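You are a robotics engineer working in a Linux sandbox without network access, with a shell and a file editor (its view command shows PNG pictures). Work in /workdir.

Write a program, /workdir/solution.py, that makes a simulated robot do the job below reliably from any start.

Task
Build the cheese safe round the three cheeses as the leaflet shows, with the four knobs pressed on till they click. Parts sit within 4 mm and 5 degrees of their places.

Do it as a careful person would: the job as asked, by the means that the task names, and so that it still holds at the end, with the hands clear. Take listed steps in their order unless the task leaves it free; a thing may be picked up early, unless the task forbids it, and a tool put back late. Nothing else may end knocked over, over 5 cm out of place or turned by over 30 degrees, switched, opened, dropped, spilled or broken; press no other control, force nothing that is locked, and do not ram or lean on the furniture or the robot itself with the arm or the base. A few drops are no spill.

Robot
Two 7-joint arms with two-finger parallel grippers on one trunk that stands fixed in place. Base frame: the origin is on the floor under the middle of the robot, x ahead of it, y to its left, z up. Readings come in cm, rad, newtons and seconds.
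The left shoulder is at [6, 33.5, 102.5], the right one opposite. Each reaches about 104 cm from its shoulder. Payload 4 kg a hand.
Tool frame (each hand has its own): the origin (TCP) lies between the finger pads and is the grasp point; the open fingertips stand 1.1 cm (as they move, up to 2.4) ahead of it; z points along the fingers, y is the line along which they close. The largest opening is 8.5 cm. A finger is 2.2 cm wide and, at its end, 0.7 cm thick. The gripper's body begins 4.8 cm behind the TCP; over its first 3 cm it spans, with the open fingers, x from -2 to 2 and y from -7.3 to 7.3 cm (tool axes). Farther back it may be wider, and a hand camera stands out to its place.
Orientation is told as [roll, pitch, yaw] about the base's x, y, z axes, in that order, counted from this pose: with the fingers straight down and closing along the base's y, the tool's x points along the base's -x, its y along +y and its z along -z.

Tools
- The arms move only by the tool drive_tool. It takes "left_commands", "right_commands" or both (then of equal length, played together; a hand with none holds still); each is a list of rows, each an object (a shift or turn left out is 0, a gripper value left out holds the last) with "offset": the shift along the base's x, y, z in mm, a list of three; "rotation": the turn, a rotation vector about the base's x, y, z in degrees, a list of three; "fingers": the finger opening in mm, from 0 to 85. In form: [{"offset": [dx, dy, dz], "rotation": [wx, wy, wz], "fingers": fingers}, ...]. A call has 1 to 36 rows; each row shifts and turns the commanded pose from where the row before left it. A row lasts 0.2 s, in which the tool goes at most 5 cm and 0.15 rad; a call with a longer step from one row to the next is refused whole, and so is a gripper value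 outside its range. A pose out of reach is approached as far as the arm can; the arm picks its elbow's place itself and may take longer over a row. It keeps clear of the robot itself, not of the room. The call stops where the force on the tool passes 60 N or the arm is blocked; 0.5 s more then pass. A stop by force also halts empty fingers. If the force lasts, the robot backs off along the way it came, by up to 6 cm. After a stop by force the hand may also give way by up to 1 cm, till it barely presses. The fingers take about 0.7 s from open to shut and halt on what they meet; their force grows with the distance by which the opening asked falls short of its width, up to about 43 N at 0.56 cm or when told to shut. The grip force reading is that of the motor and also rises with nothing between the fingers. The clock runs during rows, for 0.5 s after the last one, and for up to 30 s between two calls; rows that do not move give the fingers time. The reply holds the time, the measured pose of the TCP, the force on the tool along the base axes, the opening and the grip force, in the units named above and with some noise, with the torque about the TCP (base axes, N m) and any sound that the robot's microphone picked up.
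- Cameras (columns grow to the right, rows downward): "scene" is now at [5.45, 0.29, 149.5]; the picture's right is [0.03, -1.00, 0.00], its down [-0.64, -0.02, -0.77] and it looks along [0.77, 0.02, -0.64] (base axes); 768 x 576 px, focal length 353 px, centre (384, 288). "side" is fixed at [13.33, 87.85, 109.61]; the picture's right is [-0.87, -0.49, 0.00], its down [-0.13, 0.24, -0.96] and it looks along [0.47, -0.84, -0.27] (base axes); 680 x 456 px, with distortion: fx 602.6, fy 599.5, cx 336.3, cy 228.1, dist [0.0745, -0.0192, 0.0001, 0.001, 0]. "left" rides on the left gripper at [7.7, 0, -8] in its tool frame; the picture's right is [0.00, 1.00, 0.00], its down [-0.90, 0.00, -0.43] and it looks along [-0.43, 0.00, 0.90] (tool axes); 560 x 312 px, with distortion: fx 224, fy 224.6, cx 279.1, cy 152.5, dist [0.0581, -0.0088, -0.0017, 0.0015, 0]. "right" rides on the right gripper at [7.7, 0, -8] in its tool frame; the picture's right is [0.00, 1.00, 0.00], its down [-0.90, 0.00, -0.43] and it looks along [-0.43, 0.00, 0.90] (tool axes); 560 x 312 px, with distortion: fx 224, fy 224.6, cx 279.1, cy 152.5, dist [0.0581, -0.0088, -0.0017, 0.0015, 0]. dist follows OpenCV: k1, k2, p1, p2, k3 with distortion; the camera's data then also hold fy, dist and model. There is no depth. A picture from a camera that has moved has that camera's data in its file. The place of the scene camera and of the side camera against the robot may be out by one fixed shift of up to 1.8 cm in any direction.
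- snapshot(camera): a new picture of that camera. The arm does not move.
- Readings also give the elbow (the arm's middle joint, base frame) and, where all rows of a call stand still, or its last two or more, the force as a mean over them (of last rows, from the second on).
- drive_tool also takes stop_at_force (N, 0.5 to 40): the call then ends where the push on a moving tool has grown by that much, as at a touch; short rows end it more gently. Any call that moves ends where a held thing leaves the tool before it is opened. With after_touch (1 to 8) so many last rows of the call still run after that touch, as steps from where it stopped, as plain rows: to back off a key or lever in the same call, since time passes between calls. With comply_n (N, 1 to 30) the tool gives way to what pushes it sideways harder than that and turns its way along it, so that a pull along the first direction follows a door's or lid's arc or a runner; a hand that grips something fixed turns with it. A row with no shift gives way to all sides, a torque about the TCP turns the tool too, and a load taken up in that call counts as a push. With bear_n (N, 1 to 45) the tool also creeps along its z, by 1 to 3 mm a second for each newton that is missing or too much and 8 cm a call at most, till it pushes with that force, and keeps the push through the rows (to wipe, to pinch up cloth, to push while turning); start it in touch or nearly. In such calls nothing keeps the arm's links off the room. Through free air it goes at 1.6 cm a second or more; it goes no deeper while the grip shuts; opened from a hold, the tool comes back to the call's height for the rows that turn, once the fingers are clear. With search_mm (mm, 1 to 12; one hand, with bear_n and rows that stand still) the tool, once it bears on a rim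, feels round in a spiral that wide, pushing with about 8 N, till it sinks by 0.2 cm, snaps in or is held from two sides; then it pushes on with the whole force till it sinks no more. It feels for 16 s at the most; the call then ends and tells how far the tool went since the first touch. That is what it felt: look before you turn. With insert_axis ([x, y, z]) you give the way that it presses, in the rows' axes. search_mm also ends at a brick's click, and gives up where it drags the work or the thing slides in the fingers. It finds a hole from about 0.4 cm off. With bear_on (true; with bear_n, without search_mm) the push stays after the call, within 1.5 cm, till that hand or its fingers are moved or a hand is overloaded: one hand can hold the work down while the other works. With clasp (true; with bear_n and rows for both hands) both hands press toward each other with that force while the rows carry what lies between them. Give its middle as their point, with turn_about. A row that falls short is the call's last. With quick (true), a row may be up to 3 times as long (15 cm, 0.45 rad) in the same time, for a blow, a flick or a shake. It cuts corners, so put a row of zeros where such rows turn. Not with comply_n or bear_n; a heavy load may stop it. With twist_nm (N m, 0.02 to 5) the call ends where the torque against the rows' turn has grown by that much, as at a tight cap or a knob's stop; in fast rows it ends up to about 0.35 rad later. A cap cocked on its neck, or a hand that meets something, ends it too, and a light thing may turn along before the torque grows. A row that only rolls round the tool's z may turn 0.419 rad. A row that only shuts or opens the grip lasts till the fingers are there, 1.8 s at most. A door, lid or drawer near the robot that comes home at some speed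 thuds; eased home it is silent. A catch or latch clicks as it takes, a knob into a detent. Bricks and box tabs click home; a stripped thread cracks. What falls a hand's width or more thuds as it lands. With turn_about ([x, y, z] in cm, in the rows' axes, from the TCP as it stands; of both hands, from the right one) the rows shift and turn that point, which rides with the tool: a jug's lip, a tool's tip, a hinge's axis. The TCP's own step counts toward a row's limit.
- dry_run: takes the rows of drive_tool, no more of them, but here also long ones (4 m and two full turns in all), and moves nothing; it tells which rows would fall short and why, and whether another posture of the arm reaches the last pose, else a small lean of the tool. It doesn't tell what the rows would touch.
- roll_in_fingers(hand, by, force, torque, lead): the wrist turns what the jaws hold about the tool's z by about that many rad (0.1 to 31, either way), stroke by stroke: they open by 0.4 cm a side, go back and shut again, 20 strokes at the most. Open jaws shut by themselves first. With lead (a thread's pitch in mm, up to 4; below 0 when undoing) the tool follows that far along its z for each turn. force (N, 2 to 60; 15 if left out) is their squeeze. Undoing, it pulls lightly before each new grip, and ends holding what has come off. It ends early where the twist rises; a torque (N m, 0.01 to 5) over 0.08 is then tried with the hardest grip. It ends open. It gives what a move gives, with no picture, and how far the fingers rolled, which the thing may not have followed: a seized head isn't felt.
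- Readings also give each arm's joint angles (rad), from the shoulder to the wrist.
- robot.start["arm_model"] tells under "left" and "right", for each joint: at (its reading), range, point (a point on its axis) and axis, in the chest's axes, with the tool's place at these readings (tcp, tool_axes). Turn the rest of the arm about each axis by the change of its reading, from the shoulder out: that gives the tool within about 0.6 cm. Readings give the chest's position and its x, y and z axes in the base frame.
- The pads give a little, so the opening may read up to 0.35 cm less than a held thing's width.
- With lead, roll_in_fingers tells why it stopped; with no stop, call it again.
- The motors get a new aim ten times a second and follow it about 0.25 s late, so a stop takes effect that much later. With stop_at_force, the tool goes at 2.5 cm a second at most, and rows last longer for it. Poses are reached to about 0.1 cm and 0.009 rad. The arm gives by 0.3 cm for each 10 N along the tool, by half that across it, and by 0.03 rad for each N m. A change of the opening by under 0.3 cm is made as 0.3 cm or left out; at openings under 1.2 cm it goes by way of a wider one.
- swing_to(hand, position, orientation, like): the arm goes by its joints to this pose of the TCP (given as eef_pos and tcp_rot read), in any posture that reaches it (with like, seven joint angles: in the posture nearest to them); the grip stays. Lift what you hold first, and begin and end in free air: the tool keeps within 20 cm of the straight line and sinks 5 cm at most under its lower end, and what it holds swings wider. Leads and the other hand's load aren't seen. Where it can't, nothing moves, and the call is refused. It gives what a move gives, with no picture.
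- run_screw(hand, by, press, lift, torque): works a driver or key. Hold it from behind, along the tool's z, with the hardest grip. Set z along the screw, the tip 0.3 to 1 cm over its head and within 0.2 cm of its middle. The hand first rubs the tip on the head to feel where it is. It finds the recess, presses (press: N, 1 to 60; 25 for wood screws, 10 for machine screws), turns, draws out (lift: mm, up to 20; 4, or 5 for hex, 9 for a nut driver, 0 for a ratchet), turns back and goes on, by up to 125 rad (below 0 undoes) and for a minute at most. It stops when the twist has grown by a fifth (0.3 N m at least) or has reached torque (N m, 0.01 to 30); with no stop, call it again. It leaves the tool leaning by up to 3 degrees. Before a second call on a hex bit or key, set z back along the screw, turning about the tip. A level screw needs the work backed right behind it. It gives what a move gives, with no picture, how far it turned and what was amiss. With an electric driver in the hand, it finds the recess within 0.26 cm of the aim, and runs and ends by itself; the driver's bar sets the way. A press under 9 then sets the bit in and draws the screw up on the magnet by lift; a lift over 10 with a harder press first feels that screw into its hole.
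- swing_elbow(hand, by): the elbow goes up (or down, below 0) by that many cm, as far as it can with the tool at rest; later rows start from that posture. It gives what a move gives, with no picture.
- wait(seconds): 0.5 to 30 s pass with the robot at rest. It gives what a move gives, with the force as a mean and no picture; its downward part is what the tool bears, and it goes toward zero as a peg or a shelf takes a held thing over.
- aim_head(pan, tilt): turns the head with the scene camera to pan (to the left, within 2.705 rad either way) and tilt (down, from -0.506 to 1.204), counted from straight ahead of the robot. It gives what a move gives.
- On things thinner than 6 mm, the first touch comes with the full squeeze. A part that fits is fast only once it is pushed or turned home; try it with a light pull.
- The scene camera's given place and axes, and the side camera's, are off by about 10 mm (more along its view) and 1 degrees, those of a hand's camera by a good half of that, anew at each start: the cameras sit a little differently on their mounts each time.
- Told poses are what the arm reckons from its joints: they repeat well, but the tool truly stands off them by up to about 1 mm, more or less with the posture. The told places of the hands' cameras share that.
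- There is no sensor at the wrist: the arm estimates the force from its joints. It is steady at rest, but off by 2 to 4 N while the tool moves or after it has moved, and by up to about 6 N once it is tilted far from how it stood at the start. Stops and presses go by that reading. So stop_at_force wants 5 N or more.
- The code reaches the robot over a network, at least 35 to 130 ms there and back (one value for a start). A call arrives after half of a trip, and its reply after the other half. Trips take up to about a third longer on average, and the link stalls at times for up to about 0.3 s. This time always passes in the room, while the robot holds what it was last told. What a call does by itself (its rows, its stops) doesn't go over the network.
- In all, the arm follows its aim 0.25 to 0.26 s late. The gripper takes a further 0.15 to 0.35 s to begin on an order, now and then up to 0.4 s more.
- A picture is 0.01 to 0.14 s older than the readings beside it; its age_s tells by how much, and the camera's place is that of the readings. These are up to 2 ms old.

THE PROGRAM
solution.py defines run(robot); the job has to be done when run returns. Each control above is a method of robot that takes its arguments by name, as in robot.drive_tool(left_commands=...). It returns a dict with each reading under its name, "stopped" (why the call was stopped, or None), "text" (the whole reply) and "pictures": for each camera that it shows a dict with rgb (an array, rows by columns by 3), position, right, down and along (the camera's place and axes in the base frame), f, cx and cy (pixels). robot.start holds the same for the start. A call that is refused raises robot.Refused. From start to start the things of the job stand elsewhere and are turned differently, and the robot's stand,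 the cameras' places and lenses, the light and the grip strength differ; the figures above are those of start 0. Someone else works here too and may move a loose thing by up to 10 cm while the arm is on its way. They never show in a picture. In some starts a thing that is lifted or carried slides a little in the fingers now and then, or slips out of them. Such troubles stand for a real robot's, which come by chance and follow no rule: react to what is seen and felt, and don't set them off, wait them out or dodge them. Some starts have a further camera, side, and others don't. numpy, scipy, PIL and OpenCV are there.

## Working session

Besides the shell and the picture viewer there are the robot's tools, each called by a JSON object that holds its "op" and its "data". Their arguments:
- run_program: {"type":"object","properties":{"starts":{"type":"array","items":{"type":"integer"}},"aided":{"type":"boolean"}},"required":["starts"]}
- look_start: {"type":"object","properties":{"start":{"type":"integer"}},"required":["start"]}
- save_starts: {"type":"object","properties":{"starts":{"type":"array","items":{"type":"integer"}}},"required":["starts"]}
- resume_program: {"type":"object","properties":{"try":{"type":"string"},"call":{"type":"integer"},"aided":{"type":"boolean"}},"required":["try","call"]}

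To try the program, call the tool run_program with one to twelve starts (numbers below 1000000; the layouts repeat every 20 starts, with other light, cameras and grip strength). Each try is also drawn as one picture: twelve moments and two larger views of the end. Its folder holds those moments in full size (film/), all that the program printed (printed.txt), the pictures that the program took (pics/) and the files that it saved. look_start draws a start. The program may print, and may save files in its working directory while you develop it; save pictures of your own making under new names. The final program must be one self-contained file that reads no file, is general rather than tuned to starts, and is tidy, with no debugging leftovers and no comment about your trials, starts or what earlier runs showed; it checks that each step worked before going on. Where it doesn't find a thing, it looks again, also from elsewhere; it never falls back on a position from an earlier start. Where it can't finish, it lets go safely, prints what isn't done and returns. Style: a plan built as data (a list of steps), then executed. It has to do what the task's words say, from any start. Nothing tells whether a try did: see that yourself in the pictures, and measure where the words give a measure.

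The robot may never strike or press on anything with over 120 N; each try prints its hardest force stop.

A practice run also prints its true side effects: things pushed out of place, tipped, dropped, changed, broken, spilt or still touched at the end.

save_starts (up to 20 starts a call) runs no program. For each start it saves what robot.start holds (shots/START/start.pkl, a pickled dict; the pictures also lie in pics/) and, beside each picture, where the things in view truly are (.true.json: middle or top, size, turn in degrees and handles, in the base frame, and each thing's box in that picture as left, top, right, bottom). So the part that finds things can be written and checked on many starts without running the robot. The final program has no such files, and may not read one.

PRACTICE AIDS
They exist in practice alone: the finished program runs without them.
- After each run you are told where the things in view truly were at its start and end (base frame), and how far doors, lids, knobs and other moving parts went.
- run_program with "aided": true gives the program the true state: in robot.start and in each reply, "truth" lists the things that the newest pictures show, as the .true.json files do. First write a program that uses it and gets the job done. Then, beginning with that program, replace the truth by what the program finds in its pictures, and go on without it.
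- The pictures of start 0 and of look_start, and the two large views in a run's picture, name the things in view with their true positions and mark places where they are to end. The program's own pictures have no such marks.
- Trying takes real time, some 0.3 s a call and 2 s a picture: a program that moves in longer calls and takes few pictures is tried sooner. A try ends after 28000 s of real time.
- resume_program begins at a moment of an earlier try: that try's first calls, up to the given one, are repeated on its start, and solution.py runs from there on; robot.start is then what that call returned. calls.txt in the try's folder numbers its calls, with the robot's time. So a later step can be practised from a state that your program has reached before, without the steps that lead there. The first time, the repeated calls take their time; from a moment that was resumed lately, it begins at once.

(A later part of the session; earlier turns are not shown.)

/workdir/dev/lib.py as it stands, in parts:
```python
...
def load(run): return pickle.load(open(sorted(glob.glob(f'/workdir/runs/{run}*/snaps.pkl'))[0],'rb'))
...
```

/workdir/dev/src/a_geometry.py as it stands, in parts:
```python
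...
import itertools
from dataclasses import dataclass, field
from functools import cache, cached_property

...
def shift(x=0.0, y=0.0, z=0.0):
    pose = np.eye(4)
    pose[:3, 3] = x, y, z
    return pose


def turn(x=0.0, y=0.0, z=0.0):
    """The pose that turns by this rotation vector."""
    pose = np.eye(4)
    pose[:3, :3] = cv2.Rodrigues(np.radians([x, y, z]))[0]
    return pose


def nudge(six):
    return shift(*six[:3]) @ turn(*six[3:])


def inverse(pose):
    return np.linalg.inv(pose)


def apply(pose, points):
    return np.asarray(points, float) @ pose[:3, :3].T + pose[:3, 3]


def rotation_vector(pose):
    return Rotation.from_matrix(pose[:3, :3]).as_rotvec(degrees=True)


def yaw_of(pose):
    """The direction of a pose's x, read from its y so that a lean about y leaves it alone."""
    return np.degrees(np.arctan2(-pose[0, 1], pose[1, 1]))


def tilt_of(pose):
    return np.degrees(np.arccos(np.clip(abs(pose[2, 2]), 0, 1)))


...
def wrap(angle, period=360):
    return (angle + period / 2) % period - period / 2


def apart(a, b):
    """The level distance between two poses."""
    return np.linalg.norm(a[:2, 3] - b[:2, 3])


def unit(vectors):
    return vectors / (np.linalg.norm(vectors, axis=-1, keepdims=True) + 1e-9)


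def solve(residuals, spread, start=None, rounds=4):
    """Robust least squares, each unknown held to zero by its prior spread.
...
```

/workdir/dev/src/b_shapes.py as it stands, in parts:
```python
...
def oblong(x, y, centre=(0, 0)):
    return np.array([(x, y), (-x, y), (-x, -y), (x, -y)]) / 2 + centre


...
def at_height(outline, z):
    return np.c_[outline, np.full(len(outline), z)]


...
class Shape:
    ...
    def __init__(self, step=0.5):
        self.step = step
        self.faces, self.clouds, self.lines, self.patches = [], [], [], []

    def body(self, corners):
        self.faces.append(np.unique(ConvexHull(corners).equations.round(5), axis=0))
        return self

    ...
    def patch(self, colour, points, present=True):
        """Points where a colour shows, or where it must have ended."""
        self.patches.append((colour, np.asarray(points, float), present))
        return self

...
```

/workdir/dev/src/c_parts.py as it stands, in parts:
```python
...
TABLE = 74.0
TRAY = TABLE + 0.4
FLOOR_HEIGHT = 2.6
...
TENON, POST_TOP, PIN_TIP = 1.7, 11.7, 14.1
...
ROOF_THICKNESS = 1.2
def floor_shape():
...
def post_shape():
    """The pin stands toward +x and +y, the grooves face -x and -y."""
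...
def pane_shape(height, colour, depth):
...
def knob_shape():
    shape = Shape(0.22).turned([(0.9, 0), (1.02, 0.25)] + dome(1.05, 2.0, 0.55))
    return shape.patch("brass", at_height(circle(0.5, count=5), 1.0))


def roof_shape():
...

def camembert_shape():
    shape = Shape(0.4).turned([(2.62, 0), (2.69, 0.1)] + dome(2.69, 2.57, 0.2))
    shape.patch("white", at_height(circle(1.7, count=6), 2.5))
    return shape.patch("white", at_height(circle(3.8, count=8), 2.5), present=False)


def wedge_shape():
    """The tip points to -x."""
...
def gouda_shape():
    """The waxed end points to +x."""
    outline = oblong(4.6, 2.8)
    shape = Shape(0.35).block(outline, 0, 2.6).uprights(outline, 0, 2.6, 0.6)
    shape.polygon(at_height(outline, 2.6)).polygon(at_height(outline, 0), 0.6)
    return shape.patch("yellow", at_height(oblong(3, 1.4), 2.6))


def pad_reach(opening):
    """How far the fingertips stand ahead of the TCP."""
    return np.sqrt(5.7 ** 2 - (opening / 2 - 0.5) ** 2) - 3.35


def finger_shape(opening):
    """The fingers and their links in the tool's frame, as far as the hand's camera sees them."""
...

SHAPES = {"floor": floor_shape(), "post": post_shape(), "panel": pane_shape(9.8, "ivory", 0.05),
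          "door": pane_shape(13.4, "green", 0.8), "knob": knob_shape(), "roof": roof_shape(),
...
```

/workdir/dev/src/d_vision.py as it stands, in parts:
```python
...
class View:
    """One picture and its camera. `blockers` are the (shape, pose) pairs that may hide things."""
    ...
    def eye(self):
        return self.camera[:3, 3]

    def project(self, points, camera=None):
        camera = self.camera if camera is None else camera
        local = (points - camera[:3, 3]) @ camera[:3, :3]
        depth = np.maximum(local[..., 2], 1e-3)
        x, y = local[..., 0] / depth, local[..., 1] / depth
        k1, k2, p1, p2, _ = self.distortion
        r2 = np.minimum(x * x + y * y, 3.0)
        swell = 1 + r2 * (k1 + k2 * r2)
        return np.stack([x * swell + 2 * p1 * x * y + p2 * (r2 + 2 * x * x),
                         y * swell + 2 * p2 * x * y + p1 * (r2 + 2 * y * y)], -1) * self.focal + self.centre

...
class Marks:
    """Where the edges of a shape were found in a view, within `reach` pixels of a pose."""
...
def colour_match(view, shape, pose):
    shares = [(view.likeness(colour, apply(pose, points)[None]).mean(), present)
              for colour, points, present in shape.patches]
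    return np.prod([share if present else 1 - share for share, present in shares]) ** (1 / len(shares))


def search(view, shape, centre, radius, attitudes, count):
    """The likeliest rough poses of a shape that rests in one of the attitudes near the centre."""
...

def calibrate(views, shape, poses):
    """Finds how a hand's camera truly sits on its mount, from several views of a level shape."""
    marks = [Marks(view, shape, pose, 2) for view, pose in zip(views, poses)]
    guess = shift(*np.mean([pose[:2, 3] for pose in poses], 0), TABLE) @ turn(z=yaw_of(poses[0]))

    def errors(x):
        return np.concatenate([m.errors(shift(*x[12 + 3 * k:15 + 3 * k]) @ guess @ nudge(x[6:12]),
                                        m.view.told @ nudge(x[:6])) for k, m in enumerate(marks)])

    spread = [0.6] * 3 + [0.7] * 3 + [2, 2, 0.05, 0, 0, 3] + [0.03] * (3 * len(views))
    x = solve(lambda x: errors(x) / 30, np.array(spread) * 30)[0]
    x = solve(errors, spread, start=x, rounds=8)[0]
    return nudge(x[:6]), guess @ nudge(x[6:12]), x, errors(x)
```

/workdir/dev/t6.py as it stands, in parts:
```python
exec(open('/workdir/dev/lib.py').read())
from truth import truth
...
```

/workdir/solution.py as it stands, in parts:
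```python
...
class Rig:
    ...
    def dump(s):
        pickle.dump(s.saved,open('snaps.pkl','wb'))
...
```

```bash
cd /workdir; python3 - <<'EOF'
s=open('dev/src/b_shapes.py').read()
s=s.rstrip('\n')+'''

    def holds(self, points, margin):
        """Whether any of the points lies within the margin of a body."""
        return any(((points @ faces[:, :3].T + faces[:, 3]).max(1) < margin).any() for faces in self.faces)


class Assembly:
    """Shapes fixed to each other. The last flat one among them lends its colours to a search."""

    def __init__(self, members):
        self.members = members
        shape, pose = max(members, key=lambda member: ("oak" in (p[0] for p in member[0].patches), member[1][2, 3]))
        self.patches = [(colour, apply(pose, points), present) for colour, points, present in shape.patches]

    def edges(self, eye):
        found = [(shape.edges(apply(inverse(pose), eye)), pose) for shape, pose in self.members]
        return (np.concatenate([apply(pose, points) for (points, _), pose in found]),
                np.concatenate([directions @ pose[:3, :3].T for (_, directions), pose in found]))

    def hides(self, eye, points, margin):
        return np.any([shape.hides(apply(inverse(pose), eye), apply(inverse(pose), points), margin)
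                       for shape, pose in self.members], 0)

'''
open('dev/src/b_shapes.py','w').write(s)

s=open('dev/src/c_parts.py').read()
s=s[:s.index('SHAPES = {')]
s=s.replace('''    return shape.patch("yellow", at_height(oblong(3, 1.4), 2.6))''','''    return shape.patch("yellow", at_height(oblong(3, 1.4), 2.6))''')
s+='''def hand_points(opening):
    """Points all over the hand, in the tool's frame."""
    tip, inner = pad_reach(opening), opening / 2
    boxes = [((-1.1, inner, tip - 0.6), (1.1, inner + 0.7, tip)),
             ((-1.1, inner, tip - 3.7), (1.1, inner + 1.4, tip - 0.6)),
             ((-1.9, inner, -4.8), (1.9, min(inner + 4.2, 7.3), tip - 3.7)),
             ((-2, 0, -8), (2, 7.3, -4.8)), ((-5.5, 0, -12), (4, 4.5, -8)), ((6.3, 0, -11.7), (10, 1.3, -8))]
    half = np.concatenate([list(itertools.product(*(np.linspace(a, b, int((b - a) / 0.9) + 2) for a, b in zip(*box))))
                           for box in boxes])
    return np.r_[half, half * (1, -1, 1)]


@dataclass(frozen=True)
class Kind:
    """A kind of part, and how it is handled."""
    name: str
    shape: Shape
    hand: str
    count: int
    period: float           # the turn after which it looks the same; 0 if it is round
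    yaw_step: float         # of the search
    hold: float = 0.0       # the height at which the pads take it
    bite: float = 0.0       # how far the fingertips reach below that
    headings: tuple = ()    # where on it the hand's camera may stand
    width: float = 0.0      # between the pads
    play: float = 1.8       # how much wider the fingers open round it
    squeeze: float = 9.0    # how much closer than its width they are asked to go
    stands: float = 0.0     # how far it rises till it is free of what it stands in
    entry: float = 0.0      # the height over its seat at which it meets the safe
    glance: tuple = (0, 0, 0)   # from there: toward the camera, sideways and up, for the last look
    wobble: float = 0.0     # how far it may lean where it stands


ALL_ROUND = (0, 90, 180, 270)
FLOOR = Kind("floor", floor_shape(), "right", 1, 90, 4)
POST = Kind("post", post_shape(), "right", 4, 360, 15, 10.0, 1.5, ALL_ROUND, 2.2,
            stands=2.2, entry=TENON, glance=(-1.5, 0, 2.5), wobble=2)
PANEL = Kind("panel", pane_shape(9.8, "ivory", 0.05), "right", 3, 180, 3, 9.1, 0.9, (90, 270), 0.48,
             stands=2.5, entry=10.0, glance=(0, 3.5, 3), wobble=2)
DOOR = Kind("door", pane_shape(13.4, "green", 0.8), "right", 1, 180, 3, 12.7, 0.8, (90, 270), 0.48,
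            stands=2.5, entry=11.2, glance=(0, 3.5, 2), wobble=4)
KNOB = Kind("knob", knob_shape(), "right", 4, 0, 360, 1.1, 0.7, ALL_ROUND, 2.08,
            entry=1.2, glance=(-2.5, 0, 1.5))
ROOF = Kind("roof", roof_shape(), "left", 1, 360, 4, 3.1, 1.1, ALL_ROUND, 2.98,
            entry=2.4, glance=(0, 15, 1.5))
CAMEMBERT = Kind("camembert", camembert_shape(), "left", 1, 0, 360, 1.7, 0.8, ALL_ROUND, 5.4, glance=(0, 0, 7))
WEDGE = Kind("wedge", wedge_shape(), "left", 1, 360, 10, 1.9, 1.0, (90, 270), 5.2, glance=(0, 0, 7))
GOUDA = Kind("gouda", gouda_shape(), "left", 1, 360, 10, 1.7, 0.8, (0, 180), 2.8, glance=(0, 0, 7))
PARTS = (POST, KNOB, PANEL, DOOR, ROOF, GOUDA, CAMEMBERT, WEDGE)

'''
open('dev/src/c_parts.py','w').write(s)

s=open('dev/src/d_vision.py').read()
s=s[:s.index('def calibrate(')]
s+='''def detect(view, shape, centre, radius, attitudes, count=1, wobble=0.0, is_round=False):
    """Searches, fits and ranks: the best distinct sightings of a shape, each scored by edges and colours."""
    sightings = []
    for pose in search(view, shape, np.asarray(centre, float), radius, attitudes, 4 * count + 3):
        top = apply(pose, shape.patches[0][1]).mean(0)
        seen = fit([view], shape, pose, [0.5, 0.5, 0.1, wobble, wobble, 0 if is_round else 4], shift(*top), (3, 2, 2))
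        seen.support *= np.sqrt(colour_match(view, shape, seen.pose))
        sightings.append(seen)
    distinct = []
    for seen in sorted(sightings, key=lambda s: -s.support):
        if all(apart(seen.pose, other.pose) > 2 for other in distinct):
            distinct.append(seen)
    return distinct[:count]


def calibrate(views, shape, poses):
    """How a hand's camera truly sits on its mount, and the pose of the level shape that the views show."""
    marks = [Marks(view, shape, pose, 2) for view, pose in zip(views, poses)]
    guess = shift(*np.mean([pose[:2, 3] for pose in poses], 0), TABLE) @ turn(z=yaw_of(poses[0]))

    def errors(x):
        return np.concatenate([m.errors(shift(*x[12 + 3 * k:15 + 3 * k]) @ guess @ nudge(x[6:12]),
                                        m.view.told @ nudge(x[:6])) for k, m in enumerate(marks)])

    spread = np.array([0.6] * 3 + [0.7] * 3 + [2, 2, 0.05, 0, 0, 3] + [0.025] * (3 * len(views)))
    x = solve(lambda x: errors(x) / 30, spread * 30)[0]
    x = solve(errors, spread, start=x, rounds=8)[0]
    return nudge(x[:6]), guess @ nudge(x[6:12]), abs(x[12:]).max()

'''
open('dev/src/d_vision.py','w').write(s)
EOF
cat > dev/src/e_arm.py <<'EOF'

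# ---------------------------------------------------------------- moving

DOWN = turn(x=180)          # fingers down, with the hand's camera on the far side
TOLD_ZERO = turn(y=180)     # the tool's axes where its orientation reads zero
HOME_JOINTS = [0, 0.3, 0, 1.5, 0, 1.35, 0]
WIDE = 8.5


class Trouble(Exception):
    """Something did not work, and may be tried again."""


class Slipped(Trouble):
    """The held part has left the fingers."""


def hand_pose(position, heading=0.0, lean=0.0):
    """Fingers down, the camera toward the heading, and the camera's side raised by the lean."""
    return shift(*position) @ turn(z=heading) @ turn(y=-lean) @ DOWN


def heading_of(pose):
    return yaw_of(pose @ DOWN)


def at_level(pose, z):
    return shift(z=z - pose[2, 3]) @ pose


class Link:
    """The robot and its newest readings."""

    def __init__(self, robot):
        self.robot, self.readings = robot, robot.start

    def call(self, tool, **arguments):
        try:
            self.readings = getattr(self.robot, tool)(**arguments)
        except self.robot.Refused as refusal:
            raise Trouble(f"{tool} was refused: {refusal}")
        return self.readings

    def picture(self, camera):
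        self.call("wait", seconds=0.5)
        return self.robot.snapshot(camera=camera)["pictures"][camera]


class Arm:
    def __init__(self, link, side):
        self.link, self.side = link, side
        self.outward = 1 if side == "left" else -1
        self.mount = np.eye(4)
        model = link.robot.start["arm_model"][side]
        shoulder, elbow, wrist = np.array(model["point"])[[1, 3, 5]]
        self.shoulder = shoulder + link.readings["chest position"]
        self.upper, self.fore = np.linalg.norm(elbow - shoulder), np.linalg.norm(wrist - elbow)
        self.tool_length = np.linalg.norm(model["tcp"] - wrist)
        self.home = hand_pose(self.shoulder + (32, 8.5 * self.outward, 5.5))

    def reading(self, name):
        return self.link.readings[f"{self.side}_{name}"]

    @property
    def pose(self):
        pose = shift(*self.reading("eef_pos"))
        pose[:3, :3] = Rotation.from_euler("xyz", self.reading("tcp_rot")).as_matrix()
        return pose @ TOLD_ZERO

    def slack(self, pose):
        """How far inside the arm's limits a pose lies, in about cm; below 0 it is out of reach."""
        wrist = pose[:3, 3] - self.tool_length * pose[:3, 2] - self.shoulder
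        span = np.linalg.norm(wrist)
        stretch = min(self.upper + self.fore - 1.3 - span, span - 26.5)
        if stretch < 0:
            return stretch
        to_elbow = (span ** 2 + self.upper ** 2 - self.fore ** 2) / (2 * span)
        upward = unit(np.cross(wrist, np.cross((0, 0, 1), wrist)))
        elbow = to_elbow * unit(wrist) + np.sqrt(self.upper ** 2 - to_elbow ** 2) * upward
        bend = np.degrees(np.arccos(np.clip(unit(wrist - elbow) @ pose[:3, 2], -1, 1)))
        twist = heading_of(pose) - np.degrees(np.arctan2(wrist[1], wrist[0]))
        return min(stretch, (114 - bend) / 4, (bend - 10) / 4, (155 - abs(twist)) / 8, (170 - abs(heading_of(pose))) / 8)

    def within_reach(self, pose):
        """The pose, drawn level toward the middle of the arm's range as far as it has to be."""
        way = (pose[:3, 3] - self.shoulder) * (1, 1, 0)
        inward = -unit(way) * np.sign(np.linalg.norm(way) - 45)
        tries = [shift(*inward * 0.5 * k) @ pose for k in range(50)]
        return next((p for p in tries if self.slack(p) >= 0), pose)

    def drive(self, rows, **options):
        """Runs the rows, and tells why they were stopped, if they were."""
        for first in range(0, len(rows), 36):
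            reply = self.link.call("drive_tool", **{f"{self.side}_commands": rows[first:first + 36]}, **options)
            if reply["stopped"]:
                return reply["stopped"]
        return None

    def rows(self, start, goal, pace):
        """A straight line on which the camera never swings round past the robot's side."""
        swing = heading_of(goal) - heading_of(start)
        tilt = rotation_vector(turn(z=-swing) @ goal @ inverse(start))
        way = goal[:3, 3] - start[:3, 3]
        count = int(max(np.linalg.norm(way) / pace, (abs(swing) + np.linalg.norm(tilt)) / min(8, 5 * pace))) + 1
        turns = [turn(z=swing * k / count) @ turn(*tilt * k / count) for k in range(count + 1)]
        return [{"offset": list(10 * way / count), "rotation": list(rotation_vector(b @ a.T))}
                for a, b in zip(turns, turns[1:])]

    def follow(self, goals, pace=4.0, **options):
        path = [self.pose, *goals]
        return self.drive([row for a, b in zip(path, path[1:]) for row in self.rows(a, b, pace)], **options)

    def go(self, goal, pace=4.0):
        stopped = self.follow([goal], pace)
        miss = np.linalg.norm((goal - self.pose)[:3, 3])
        if stopped or miss > 1.2:
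            raise Trouble(f"the {self.side} arm fell {miss:.1f} cm short ({stopped or 'out of reach'})")

    def travel(self, goal, height):
        """Up to the height, across and down."""
        start = self.pose
        if apart(start, goal) > 1.5 or abs(heading_of(goal) - heading_of(start)) > 8:
            if start[2, 3] < height - 0.3:
                self.go(self.within_reach(at_level(start, height)))
            if goal[2, 3] < height - 0.3:
                self.go(self.within_reach(at_level(goal, height)))
        self.go(goal)

    def settle(self, goal, point, tolerance=0.035):
        """Works off what friction in the joints leaves, till a point of the tool's is over its place."""
        for attempt in range(7):
            error = apply(goal, point) - apply(self.pose, point)
            tilt = rotation_vector(goal @ inverse(self.pose))
            if np.linalg.norm(error[:2]) < tolerance * (1 + attempt / 6) and np.linalg.norm(tilt) < 0.6:
                return
            tilt *= np.linalg.norm(tilt) > 0.3 and attempt < 3 or np.linalg.norm(tilt) >= 0.6
            error -= np.cross(np.radians(tilt), self.pose[:3, :3] @ point)
            self.drive([{"offset": list(10 * (0.9 if attempt == 0 else 0.6) * error), "rotation": list(0.8 * tilt)}])

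    def feel(self, goals, force=8.0, pace=0.15):
        """Creeps through the goals, and tells whether something stopped the tool."""
        return bool(self.follow(goals, pace, stop_at_force=force))

    def fingers(self, opening):
        self.drive([{"fingers": 10 * float(np.clip(opening, 0, WIDE))}])

    def swing_home(self):
        self.link.call("swing_to", hand=self.side, position=list(self.home[:3, 3]), like=HOME_JOINTS,
                       orientation=list(Rotation.from_matrix((self.home @ TOLD_ZERO)[:3, :3]).as_euler("xyz")))

    def looking_at(self, point, heading, lean, distance):
        """The pose that shows a point in the middle of the picture, under the fingertips."""
        pose = hand_pose(point, heading, lean)
        return self.within_reach(pose @ shift(*-(np.array([7.7, 0, -8]) + distance * unit(np.array([-0.33, 0, 1])))))

    def view(self):
        picture = self.link.picture(self.side)
        return View(picture, self.mount, [(finger_shape(self.reading("width")), self.pose)])

EOF
cat > dev/src/f_job.py <<'EOF'

# ---------------------------------------------------------------- the job

CLEAR = TABLE + 17.5        # nothing of the job stands higher
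SEEN = 0.42                 # the least support that counts as a sighting
LEANS = (0, 5, 10, 15, 20, 25)


@dataclass(eq=False)
class Part:
    kind: Kind
    pose: np.ndarray        # in the base frame while it is loose, in the floor's once it is built in


@dataclass
class Grasp:
    part: Part
    grip: np.ndarray        # the tool in the part's frame
    seat: np.ndarray        # the part in the floor's frame
    pitch: float            # how far the hand leans off a thin part's plane to reach it
    cost: float = 0.0

    @property
    def tool(self):
        """The tool as it takes the part, which it draws upright."""
        kind = self.part.kind
        held = apply(self.part.pose, (0, 0, kind.hold))
        upright = shift(*held) @ turn(z=yaw_of(self.part.pose))
        return upright @ turn(y=self.pitch) @ shift(z=-kind.hold) @ self.grip


def attitudes(kind, about=0.0, within=180.0):
    if kind.period == 0:
        return [np.eye(4)]
    half = min(within, kind.period / 2)
    return [turn(z=about + yaw) for yaw in np.arange(-half, half, kind.yaw_step)]


class Job:
    def __init__(self, robot):
        self.link = Link(robot)
        self.arms = {side: Arm(self.link, side) for side in ("left", "right")}
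        self.floor = None
        self.loose, self.built = [], []
        self.held = None

    # ---- what is where

    def bodies(self, without=()):
        """The (shape, pose) pairs of all known parts but the floor."""
        return ([(p.kind.shape, p.pose) for p in self.loose if p not in without] +
                [(p.kind.shape, self.floor @ p.pose) for p in self.built if p not in without])

    def frame(self):
        """The built parts that sit exactly, and so tell where the safe stands."""
        return [p for p in self.built if p.kind in (POST, ROOF)]

    def missing(self, kind):
        return kind.count - sum(p.kind is kind for p in self.loose + self.built)

    def recognise(self, view, kind, centre, radius, count=1, about=0.0, within=180.0, without=()):
        """Sightings of loose parts of a kind, near the centre."""
        with view.among(self.bodies(without)):
            found = detect(view, kind.shape, (*centre[:2], TRAY), radius, attitudes(kind, about, within),
                           count, kind.wobble, kind.period == 0)
        return [seen for seen in found if seen.support > SEEN]

    def see_safe(self, view, radius=0.0, blockers=()):
        """Brings the floor's pose up to date from a view, if that shows the safe."""
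        frame = self.frame()
        shape = Assembly([(FLOOR.shape, np.eye(4))] + [(p.kind.shape, p.pose) for p in frame])
        with view.among(self.bodies(frame) + list(blockers)):
            starts = [self.floor]
            if radius:
                starts += search(view, shape, self.floor[:3, 3], radius, attitudes(FLOOR, yaw_of(self.floor)), 5)
            seen = max((fit([view], shape, pose, [0.4, 0.4, 0.03, 0, 0, 1.5]) for pose in starts), key=lambda s: s.support)
        if seen.support > SEEN:
            self.floor = at_level(seen.pose, TABLE)
        return seen.support > SEEN

    def hints(self, kinds):
        """Where the head's camera sees parts of these kinds, the likeliest first."""
        view = View(self.link.picture("scene"))
        found = [seen for kind in kinds
                 for seen in detect(view, kind.shape, (60, 0, TABLE if kind is FLOOR else TRAY), 60,
                                    attitudes(kind), kind.count + 1, 0, kind.period == 0)]
        return [seen.pose for seen in sorted(found, key=lambda s: -s.support) if seen.support > 0.3]

    def lookouts(self, arm, places):
        """Views of the places from high up, each from several sides, then of the rest of the table."""
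        sweep = [shift(x, arm.outward * y, TABLE) for y in (5, 35) for x in (42, 62)]
        visited = []
        for place in list(places) + sweep:
            if all(apart(place, other) > 12 for other in visited):
                visited.append(place)
                for heading in (0, -70 * arm.outward, 60 * arm.outward):
                    pose = arm.looking_at((*place[:2, 3], TRAY), heading, 10, 34)
                    if arm.slack(pose) >= 0:
                        arm.travel(pose, CLEAR + 3)
                        yield arm.view(), place

    def use(self, side):
        """Sends the other arm home, out of the way."""
        for arm in self.arms.values():
            if arm.side != side and apart(arm.pose, arm.home) > 2:
                arm.travel(arm.home, CLEAR + 5)
        return self.arms.get(side)

    # ---- getting ready

    def get_ready(self):
        for arm in sorted(self.arms.values(), key=lambda arm: -arm.outward * arm.pose[1, 3]):
            arm.go(arm.within_reach(at_level(arm.pose, arm.home[2, 3])))
            arm.fingers(WIDE)
            arm.swing_home()
        self.link.call("aim_head", pan=0.0, tilt=0.95)

    def find_floor(self, side="right"):
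        self.use(None)
        arm = self.arms[side]
        for view, place in self.lookouts(arm, self.hints([FLOOR]) if self.floor is None else [self.floor]):
            known, self.floor = self.floor, shift(*place[:3, 3]) if self.floor is None else self.floor
            if self.see_safe(view, 20):
                return
            self.floor = known
        raise Trouble("the floor was not found")

    def take_stock(self, side):
        """Finds all loose parts of one hand's afresh."""
        self.use(None)
        kinds = [kind for kind in PARTS if kind.hand == side]
        self.loose = [p for p in self.loose if p.kind.hand != side]
        kinds = [kind for kind in kinds if self.missing(kind)]
        hints = self.hints(kinds)
        near = [pose for pose in hints if apart(pose, hints[0]) < 24]
        middle = [shift(*np.mean([pose[:3, 3] for pose in near], 0))] if near else []
        for view, place in self.lookouts(self.arms[side], middle + hints):
            for kind in kinds:
                if self.missing(kind):
                    for seen in self.recognise(view, kind, place[:3, 3], 24, kind.count):
                        if self.missing(kind) and all(apart(seen.pose, pose) > 2 for _, pose in self.bodies()):
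                            self.loose.append(Part(kind, seen.pose))
            if not any(self.missing(kind) for kind in kinds):
                return
        raise Trouble("not found: " + ", ".join(kind.name for kind in kinds if self.missing(kind)))

    def draw_floor_near(self):
        """Slides the floor toward the robot, with two fingertips behind it, if the arm can't work over it."""
        arm = self.use("right")
        start, way = self.floor, 0.0
        if apart(start, shift(*arm.shoulder)) < 61:
            return
        nearest = min(apply(inverse(start), p.pose[:3, 3])[0] for p in self.loose if p.kind.hand == "right")
        while apart(start @ shift(-way), shift(*arm.shoulder)) > 58 and way < min(11, -nearest - 4):
            way += 0.5
        for lean in (15, 20, 25, 30, 35, 40):
            behind = start @ hand_pose((11.3, 0, 1.3), 0, lean) @ shift(z=-pad_reach(WIDE))
            if arm.slack(shift(z=4) @ behind) > 0:
                break
        arm.travel(shift(z=4) @ behind, CLEAR)
        if not arm.feel([behind], 12, 0.5):
            arm.feel([start @ shift(-way - 0.9) @ inverse(start) @ behind], 25, 0.5)
        arm.go(start @ shift(0.6, 0, 4) @ inverse(start) @ arm.pose)
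        self.floor = start @ shift(-way)
        arm.travel(arm.looking_at(self.floor[:3, 3], 0, 10, 28), CLEAR)
        if not self.see_safe(arm.view(), 12):
            self.find_floor()

    def calibrate_camera(self, side):
        arm = self.use(side)
        views, poses = [], []
        for heading, lean in ((-100, 0), (-50, 20), (0, 0), (10, 30), (60, -10), (110, 10)):
            arm.travel(arm.looking_at(apply(self.floor, (0, 0, FLOOR_HEIGHT)), -heading * arm.outward, lean, 23), CLEAR + 1)
            view = arm.view()
            before = self.floor
            if not self.see_safe(view, 12):
                continue
            if apart(before, self.floor) > 3:
                views, poses = [], []
            views.append(view)
            poses.append(fit([view], FLOOR.shape, self.floor, [1, 1, 1, 1, 1, 2]).pose)
        if len(views) < 4:
            raise Trouble("the floor was not seen from enough sides")
        mount, floor, unexplained = calibrate(views, FLOOR.shape, poses)
        if unexplained > 0.15:
            raise Trouble("the views of the floor disagree")
        arm.mount, self.floor = mount, at_level(floor, TABLE)

    # ---- building a part in

    def carry_height(self, kind, grip):
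        tallest = max([TABLE + 15] + [pose[2, 3] + shape.height for shape, pose in self.bodies()])
        return tallest + 0.8 + grip[2, 3]

    def grasps(self, part, seat):
        """The ways of taking a part that the arm reaches at both ends, without the hand meeting anything."""
        kind, arm = part.kind, self.arms[part.kind.hand]
        hand = hand_points(kind.width + kind.play)
        tight = hand_points(kind.width + 0.8)
        others = self.bodies([part])

        def is_free(tool, points):
            points = apply(tool, points)
            return not any(shape.holds(apply(inverse(pose), points), 0.15) for shape, pose in others
                           if apart(pose, tool) < 25)

        turns = np.arange(0, 360, kind.period or 90)
        pitches = (0, 3, -3, 6, -6, 9, -9) if kind in (PANEL, DOOR) else (0,)
        options = []
        for heading, lean, again, pitch in itertools.product(kind.headings, LEANS, turns, pitches):
            grip = hand_pose((0, 0, kind.hold), heading, lean) @ shift(z=kind.bite - pad_reach(kind.width))
            grasp = Grasp(part, grip, seat @ turn(z=again), pitch)
            taking, leaving = grasp.tool, self.floor @ grasp.seat @ grip
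            slack = min(arm.slack(pose) for pose in (
                taking, shift(z=max(kind.stands, 3)) @ taking, leaving, at_level(leaving, self.carry_height(kind, grip))))
            grasp.cost = lean / 5 + abs(pitch) + 2 * max(0, 2 - slack) + abs(heading_of(leaving) - heading_of(taking)) / 400
            if slack >= 0:
                options.append((grasp, taking, leaving))
        return (grasp for grasp, taking, leaving in sorted(options, key=lambda o: o[0].cost)
                if is_free(taking, hand) and is_free(leaving, tight))

    def choose(self, kind, seat):
        best = [next(self.grasps(part, seat), None) for part in self.loose if part.kind is kind]
        best = [grasp for grasp in best if grasp]
        if not best:
            raise Trouble(f"there is no way to take the {kind.name} to its place")
        return min(best, key=lambda grasp: grasp.cost + apart(grasp.part.pose, self.floor) / 100)

    def approach(self, kind, seat):
        """Goes over a part and looks, till it is where the grasp expects it."""
        arm = self.use(kind.hand)
        for _ in range(5):
            if self.missing(kind):
                self.take_stock(kind.hand)
            grasp = self.choose(kind, seat)
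            part, expected = grasp.part, grasp.tool
            arm.travel(arm.within_reach(shift(z=kind.shape.height - kind.hold + kind.bite + 4.5) @ expected), CLEAR + 2)
            found = self.recognise(arm.view(), kind, part.pose[:3, 3], 1.8, without=[part])
            if not found:
                self.loose.remove(part)
                continue
            part.pose = aligned(found[0].pose, part.pose, kind.period)
            if apart(expected, grasp.tool) < 1 and abs(wrap(heading_of(expected) - heading_of(grasp.tool))) < 10:
                return grasp
        raise Trouble(f"the {kind.name} is not where it was seen")

    def pick(self, grasp):
        """Takes the part, and returns its pose in the tool's frame."""
        kind, arm, tool = grasp.part.kind, self.arms[grasp.part.kind.hand], grasp.tool
        arm.fingers(kind.width + kind.play)
        over = shift(z=kind.shape.height - kind.hold + kind.bite + 0.6) @ tool
        arm.go(over)
        arm.settle(over, (0, 0, 2), 0.08)
        if arm.feel([tool], 12, 0.4):
            arm.go(over)
            raise Trouble(f"the fingers met something on their way to the {kind.name}")
        arm.settle(tool, (0, 0, 2), 0.06)
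        arm.fingers(kind.width - kind.squeeze)
        in_hand = inverse(grasp.grip)
        offset = apply(inverse(arm.pose), tool[:3, 3]) * (1, 0, 1)
        self.loose.remove(grasp.part)
        if abs(arm.reading("width") - kind.width) > 0.42:
            arm.fingers(kind.width + kind.play)
            arm.go(over)
            raise Trouble(f"the fingers missed the {kind.name}")
        self.held = grasp
        arm.go(shift(z=max(kind.stands, 1)) @ arm.pose, 0.8)
        return shift(*offset) @ in_hand

    def see_held(self, view, kind, in_hand):
        """The held part's pose in the tool's frame, as the view shows it; it may have slid down."""
        tool = self.arms[kind.hand].pose
        pivot = tool @ shift(z=pad_reach(kind.width) - kind.bite)
        spread = [0.2, 0.04, 0.12, 0.3, 1.0 * (kind.period > 0), 0.3 * (kind.period > 0)]
        tries = [fit([view], kind.shape, shift(z=-slide) @ tool @ in_hand, spread, pivot) for slide in (0, 0.3, 0.6, 1.0)]
        tries[0].support += 0.04
        seen = max(tries, key=lambda s: s.support)
        return inverse(tool) @ seen.pose if seen.support > 0.3 else in_hand

    def line_up(self, grasp, in_hand):
        """Carries the part to the safe, and measures both in one picture."""
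        kind, arm = grasp.part.kind, self.arms[grasp.part.kind.hand]
        for radius in (0, 3, 14):
            entry = shift(z=kind.entry) @ self.floor @ grasp.seat @ grasp.grip
            toward, sideways, up = kind.glance
            side = min((1, -1), key=lambda s: apart(entry @ shift(y=s * sideways), shift(*arm.shoulder)))
            stand = hand_pose(entry[:3, 3], heading_of(entry)) @ shift(toward, side * sideways, -up)
            arm.travel(shift(*(stand - entry)[:3, 3]) @ entry, self.carry_height(kind, inverse(in_hand)))
            view = arm.view()
            in_hand = self.see_held(view, kind, in_hand)
            before = self.floor
            if self.see_safe(view, radius, [(kind.shape, arm.pose @ in_hand)]) and apart(before, self.floor) < 0.8:
                return in_hand
        raise Trouble("the safe is not where it was seen")

    def put_in(self, grasp, in_hand):
        kind, arm = grasp.part.kind, self.arms[grasp.part.kind.hand]
        for dx, dy in ((0, 0), (0, 0), (0.12, 0), (-0.12, 0), (0, 0.12), (0, -0.12)):
            in_hand = self.line_up(grasp, in_hand)
            seated = self.floor @ grasp.seat @ inverse(in_hand) @ shift(dx, dy)
            foot = in_hand[:3, 3]
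            over = shift(z=kind.entry + 0.5) @ seated
            arm.go(at_level(over, max(arm.pose[2, 3], over[2, 3])))
            arm.go(over, 1.5)
            arm.settle(over, foot)
            for _ in range(3):
                if kind.entry > 1:
                    arm.feel([shift(z=kind.entry - 0.6) @ seated], 7, 0.1)
                    if arm.pose[2, 3] > seated[2, 3] + kind.entry - 0.35:
                        break
                arm.feel([shift(z=-0.1) @ seated], 8, 0.3 if kind.entry > 3 else 0.15)
                if arm.pose[2, 3] < seated[2, 3] + 0.25:
                    return
            arm.go(at_level(arm.pose, over[2, 3] + 0.5), 1)
        raise Trouble(f"the {kind.name} would not go in")

    def let_go(self, grasp):
        kind, arm = grasp.part.kind, self.arms[grasp.part.kind.hand]
        arm.fingers(kind.width + 0.8)
        self.held = None
        arm.go(shift(z=kind.shape.height - kind.hold + kind.bite + 1) @ arm.pose, 1.5)

    def inspect(self, part):
        """How far a built part stands off its seat, in cm and degrees."""
        kind, arm = part.kind, self.arms[part.kind.hand]
        arm.go(arm.within_reach(at_level(arm.pose, max(arm.pose[2, 3] + 3, CLEAR + 2))))
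        arm.fingers(WIDE)
        view = arm.view()
        self.see_safe(view, 1)
        with view.among(self.bodies([part]) + [(FLOOR.shape, self.floor)]):
            seen = fit([view], kind.shape, self.floor @ part.pose, [0.3, 0.3, 0.15, 1, 1, 3 * (kind.period > 0)])
        return inverse(self.floor @ part.pose) @ seen.pose, seen.support

    def build_in(self, kind, seat):
        grasp = self.approach(kind, seat)
        self.put_in(grasp, self.pick(grasp))
        self.let_go(grasp)
        part = Part(kind, grasp.seat)
        self.built.append(part)
        self.inspect(part)


def aligned(pose, like, period):
    """Of the poses that look the same, the one turned most nearly like another."""
    off = yaw_of(pose) - yaw_of(like)
    return pose @ turn(z=(wrap(off, period) if period else 0) - off)


@dataclass(frozen=True)
class Step:
    what: str
    action: callable
    arguments: tuple = ()


def build(what, kind, x, y, z, yaw=0.0):
    return Step(what, Job.build_in, (kind, shift(x, y, z) @ turn(z=yaw)))


POST_FOOT = FLOOR_HEIGHT - TENON
ROOF_FOOT = POST_FOOT + POST_TOP
KNOB_FOOT = ROOF_FOOT + ROOF_THICKNESS

PLAN = [
    Step("move the arms aside", Job.get_ready),
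    Step("find the floor", Job.find_floor),
    Step("find the posts, panels, door and knobs", Job.take_stock, ("right",)),
    Step("bring the floor within reach", Job.draw_floor_near),
    Step("calibrate the left camera", Job.calibrate_camera, ("left",)),
    Step("calibrate the right camera", Job.calibrate_camera, ("right",)),
    build("back left post", POST, 7.2, 7.2, POST_FOOT, 0),
    build("back right post", POST, 7.2, -7.2, POST_FOOT, -90),
    build("front left post", POST, -7.2, 7.2, POST_FOOT, 90),
    build("front right post", POST, -7.2, -7.2, POST_FOOT, 180),
    Step("find the cheeses and the roof", Job.take_stock, ("left",)),
    build("camembert", CAMEMBERT, 2.4, 2.8, FLOOR_HEIGHT),
    build("blue cheese wedge", WEDGE, 2.4, -3.4, FLOOR_HEIGHT),
    build("gouda block", GOUDA, -3.4, 0, FLOOR_HEIGHT, -90),
    build("left panel", PANEL, 0, 7.2, FLOOR_HEIGHT, 90),
    build("back panel", PANEL, 7.2, 0, FLOOR_HEIGHT),
    build("right panel", PANEL, 0, -7.2, FLOOR_HEIGHT, 90),
    build("roof", ROOF, 0, 0, ROOF_FOOT),
    build("door", DOOR, -7.2, 0, FLOOR_HEIGHT),
    build("back left knob", KNOB, 7.8, 7.8, KNOB_FOOT),
    build("back right knob", KNOB, 7.8, -7.8, KNOB_FOOT),
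    build("front left knob", KNOB, -7.8, 7.8, KNOB_FOOT),
    build("front right knob", KNOB, -7.8, -7.8, KNOB_FOOT),
    Step("take the hands clear", Job.use, (None,)),
]


def run(robot):
    job = Job(robot)
    for number, step in enumerate(PLAN):
        try:
            step.action(job, *step.arguments)
        except Trouble as trouble:
            print(f"Stopped: {trouble}. Not done: " + "; ".join(s.what for s in PLAN[number:]))
            return
    print("The cheese safe is built.")
EOF
python3 - <<'EOF'
s=open('/workdir/dev/src/d_vision.py').read()
s=s.replace('''    def project(self, points, camera=None):''','''    @contextmanager
    def among(self, blockers):
        own = self.blockers
        self.blockers = own + list(blockers)
        try:
            yield
        finally:
            self.blockers = own

    def project(self, points, camera=None):''')
open('/workdir/dev/src/d_vision.py','w').write(s)
s=open('/workdir/dev/src/a_geometry.py').read()
s=s.replace("from dataclasses import dataclass, field\n","from contextlib import contextmanager\nfrom dataclasses import dataclass\n")
open('/workdir/dev/src/a_geometry.py','w').write(s)
s=open('/workdir/dev/src/b_shapes.py').read()
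s=s.replace("        self.step = step\n","        self.step, self.height = step, 0.0\n").replace('''    def body(self, corners):
''','''    def body(self, corners):
        self.height = max(self.height, corners[:, 2].max())
''')
open('/workdir/dev/src/b_shapes.py','w').write(s)
s=open('/workdir/dev/lib.py').read()
s+="SHAPES={k.name:k.shape for k in PARTS+(FLOOR,)}\nKINDS={k.name:k for k in PARTS+(FLOOR,)}\n"
open('/workdir/dev/lib.py','w').write(s)
EOF
cat > dev/hooks.py <<'EOF'


# ======== development hooks (not part of the final program)
import pickle, time, traceback, functools, inspect as _insp
_LOG=open('log.txt','w'); _SN=[]; _ST={'n':0,'step':'','truth':None,'job':None,'t0':time.time()}
np.set_printoptions(precision=2,suppress=True,linewidth=200)
def log(*a): print(*a,file=_LOG,flush=True)
def ps(T): return '(%.2f %.2f %.2f y%.1f t%.1f)'%(*T[:3,3],yaw_of(T),tilt_of(T))
def six(T): return '[%.2f %.2f %.2f | %.1f %.1f %.1f]'%(*T[:3,3],*rotation_vector(T))
_call=Link.call
def _c(self,tool,**a):
    r=_call(self,tool,**a); _ST['n']+=1
    if 'truth' in r: _ST['truth']=r['truth']
    extra={k:v for k,v in r.items() if k not in self.robot.start and 'allow a turn' not in k and 'mean force' not in k and k!='truth'}
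    h=a.get('hand') or ('left' if 'left_commands' in a else 'right')
    rows=a.get(h+'_commands',[])
    if r['stopped'] or extra or 'stop_at_force' in a or 'bear_n' in a or (rows and 'fingers' in rows[0] and rows[0]['fingers']<84):
        log('    #%d'%_ST['n'],'t%.0f'%r['clock'],h[0],{k:v for k,v in a.items() if 'commands' not in k} or rows[0].get('fingers',''),r[h+'_eef_pos'],'F',r[h+'_force'],'w',r[h+'_width'],r[h+'_grip_force'],str(r['stopped'] or '')[:150],str(extra or '')[:260])
    return r
Link.call=_c
def _p(self,camera):
    self.call('wait',seconds=0.5); r=self.robot.snapshot(camera=camera); _ST['n']+=1
    p=r['pictures'][camera]; q=dict(p); job=_ST['job']
    q.update(cam=camera,name=_ST['step'],truth=r.get('truth'),last={k:v for k,v in self.readings.items() if k not in('pictures','truth','text')},
             mount=job.arms[camera].mount if camera in job.arms else np.eye(4),floor=job.floor,call=_ST['n'],
             loose=[(x.kind.name,x.pose) for x in job.loose],built=[(x.kind.name,x.pose) for x in job.built])
    _SN.append(q); _ST['pic']=len(_SN)-1
    if r.get('truth'): _ST['truth']=r['truth']
    return p
Link.picture=_p
_fit=fit
def fit(*a,**k):
    s=_fit(*a,**k); _ST.setdefault('fits',[]).append(s); return s
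def _wrap(cls,name,after):
    f=getattr(cls,name)
    @functools.wraps(f)
    def g(self,*a,**k):
        _ST['fits']=[]; r=f(self,*a,**k); after(self,r,*a,**k); return r
    setattr(cls,name,g)
def _sup(): return ' '.join('%.2f'%s.support for s in sorted(_ST['fits'],key=lambda s:-s.support)[:5])
def _tr(name): return [(t['centre'],t['yaw'],t['tilt']) for t in (_ST['truth'] or []) if name in t['name']]
_wrap(Job,'recognise',lambda s,r,view,kind,*a,**k: log('  p%d'%_ST['pic'],'recognise',kind.name,[ps(x.pose)+'%.2f'%x.support for x in r],'|',_sup()))
_wrap(Job,'see_safe',lambda s,r,*a,**k: log('  p%d'%_ST['pic'],'safe',r,ps(s.floor),_sup(),_tr('floor')))
def _held(s,r,view,kind,ih,*a,**k):
    _SN[-1]['held']=(kind.name,ih,r); log('  p%d'%_ST['pic'],'held',six(inverse(ih)@r),' '.join('%.2f'%x.support for x in _ST['fits']))
_wrap(Job,'see_held',_held)
_wrap(Job,'choose',lambda s,r,*a: log('  choose',ps(r.part.pose),'pick h%.0f lean %.0f pitch %.0f -> h%.0f cost %.1f'%(heading_of(r.tool),tilt_of(r.grip),r.pitch,heading_of(s.floor@r.seat@r.grip),r.cost)))
_wrap(Job,'inspect',lambda s,r,part,*a: log('  p%d'%_ST['pic'],'inspect',six(r[0]),'%.2f'%r[1],_tr(part.kind.name)))
_wrap(Job,'hints',lambda s,r,*a: log('  p%d'%_ST['pic'],'hints',[x[:2,3].round(0).tolist() for x in r[:8]]))
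_set=Arm.settle
def _s(self,goal,point,*a):
    n=_ST['n']; _set(self,goal,point,*a); log('    settle',_ST['n']-n,(apply(self.pose,point)-apply(goal,point)),'J',np.round(self.reading('joint angles'),1))
Arm.settle=_s
_cal=calibrate
def calibrate(*a):
    r=_cal(*a); log('  calibrate',six(r[0]),ps(r[1]),'%.3f'%r[2]); return r
_init=Job.__init__
def _i(self,robot): _init(self,robot); _ST['job']=self
Job.__init__=_i
def _step(st):
    def act(job,*a):
        _ST['step']=st.what; log('== %s  (call %d, %.0f s real)'%(st.what,_ST['n'],time.time()-_ST['t0']))
        try: return getattr(Job,st.action.__name__)(job,*a)
        except Trouble as e: log('  TROUBLE',repr(e)); raise
    return Step(st.what,act,st.arguments)
PLAN=[_step(s) for s in PLAN]
_run=run
def run(robot):
    try: _run(robot)
    except Exception: log(traceback.format_exc()); raise
    finally: pickle.dump(_SN,open('snaps.pkl','wb')); log('calls',_ST['n'],'real %.0f'%(time.time()-_ST['t0']))
EOF
cat > dev/build.py <<'EOF'
import glob,sys
s='\n\n'.join(open(f).read().strip('\n')+'\n' for f in sorted(glob.glob('/workdir/dev/src/*.py')))
if 'final' not in sys.argv:
    s+=open('/workdir/dev/hooks.py').read()
    for f in sys.argv[1:]: s+='\n'+open(f).read()
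open('/workdir/solution.py','w').write(s); compile(s,'solution.py','exec'); print(len(s.splitlines()),'lines')
EOF
python3 dev/build.py; cd /tmp && python3 -c "
exec(open('/workdir/dev/lib.py').read())
st=pickle.load(open('/workdir/shots/0/start.pkl','rb'))
class R: start=st
j=Job(R()); a=j.arms['right']; print(a.shoulder,a.upper,a.fore,a.tool_length,a.pose,heading_of(a.pose),a.slack(a.home),a.slack(a.pose))
"
```

```text
1259 lines
[  5.68 -33.42 102.5 ] 42.0772278079248 31.444856495140826 30.95001453957655 [[ -1.      0.002   0.     31.17 ]
 [  0.002   1.     -0.    -56.98 ]
 [ -0.      0.     -1.     98.67 ]
 [  0.      0.      0.      1.   ]] 179.88540844097383 8.551485938688337 -8.45401489541388
```

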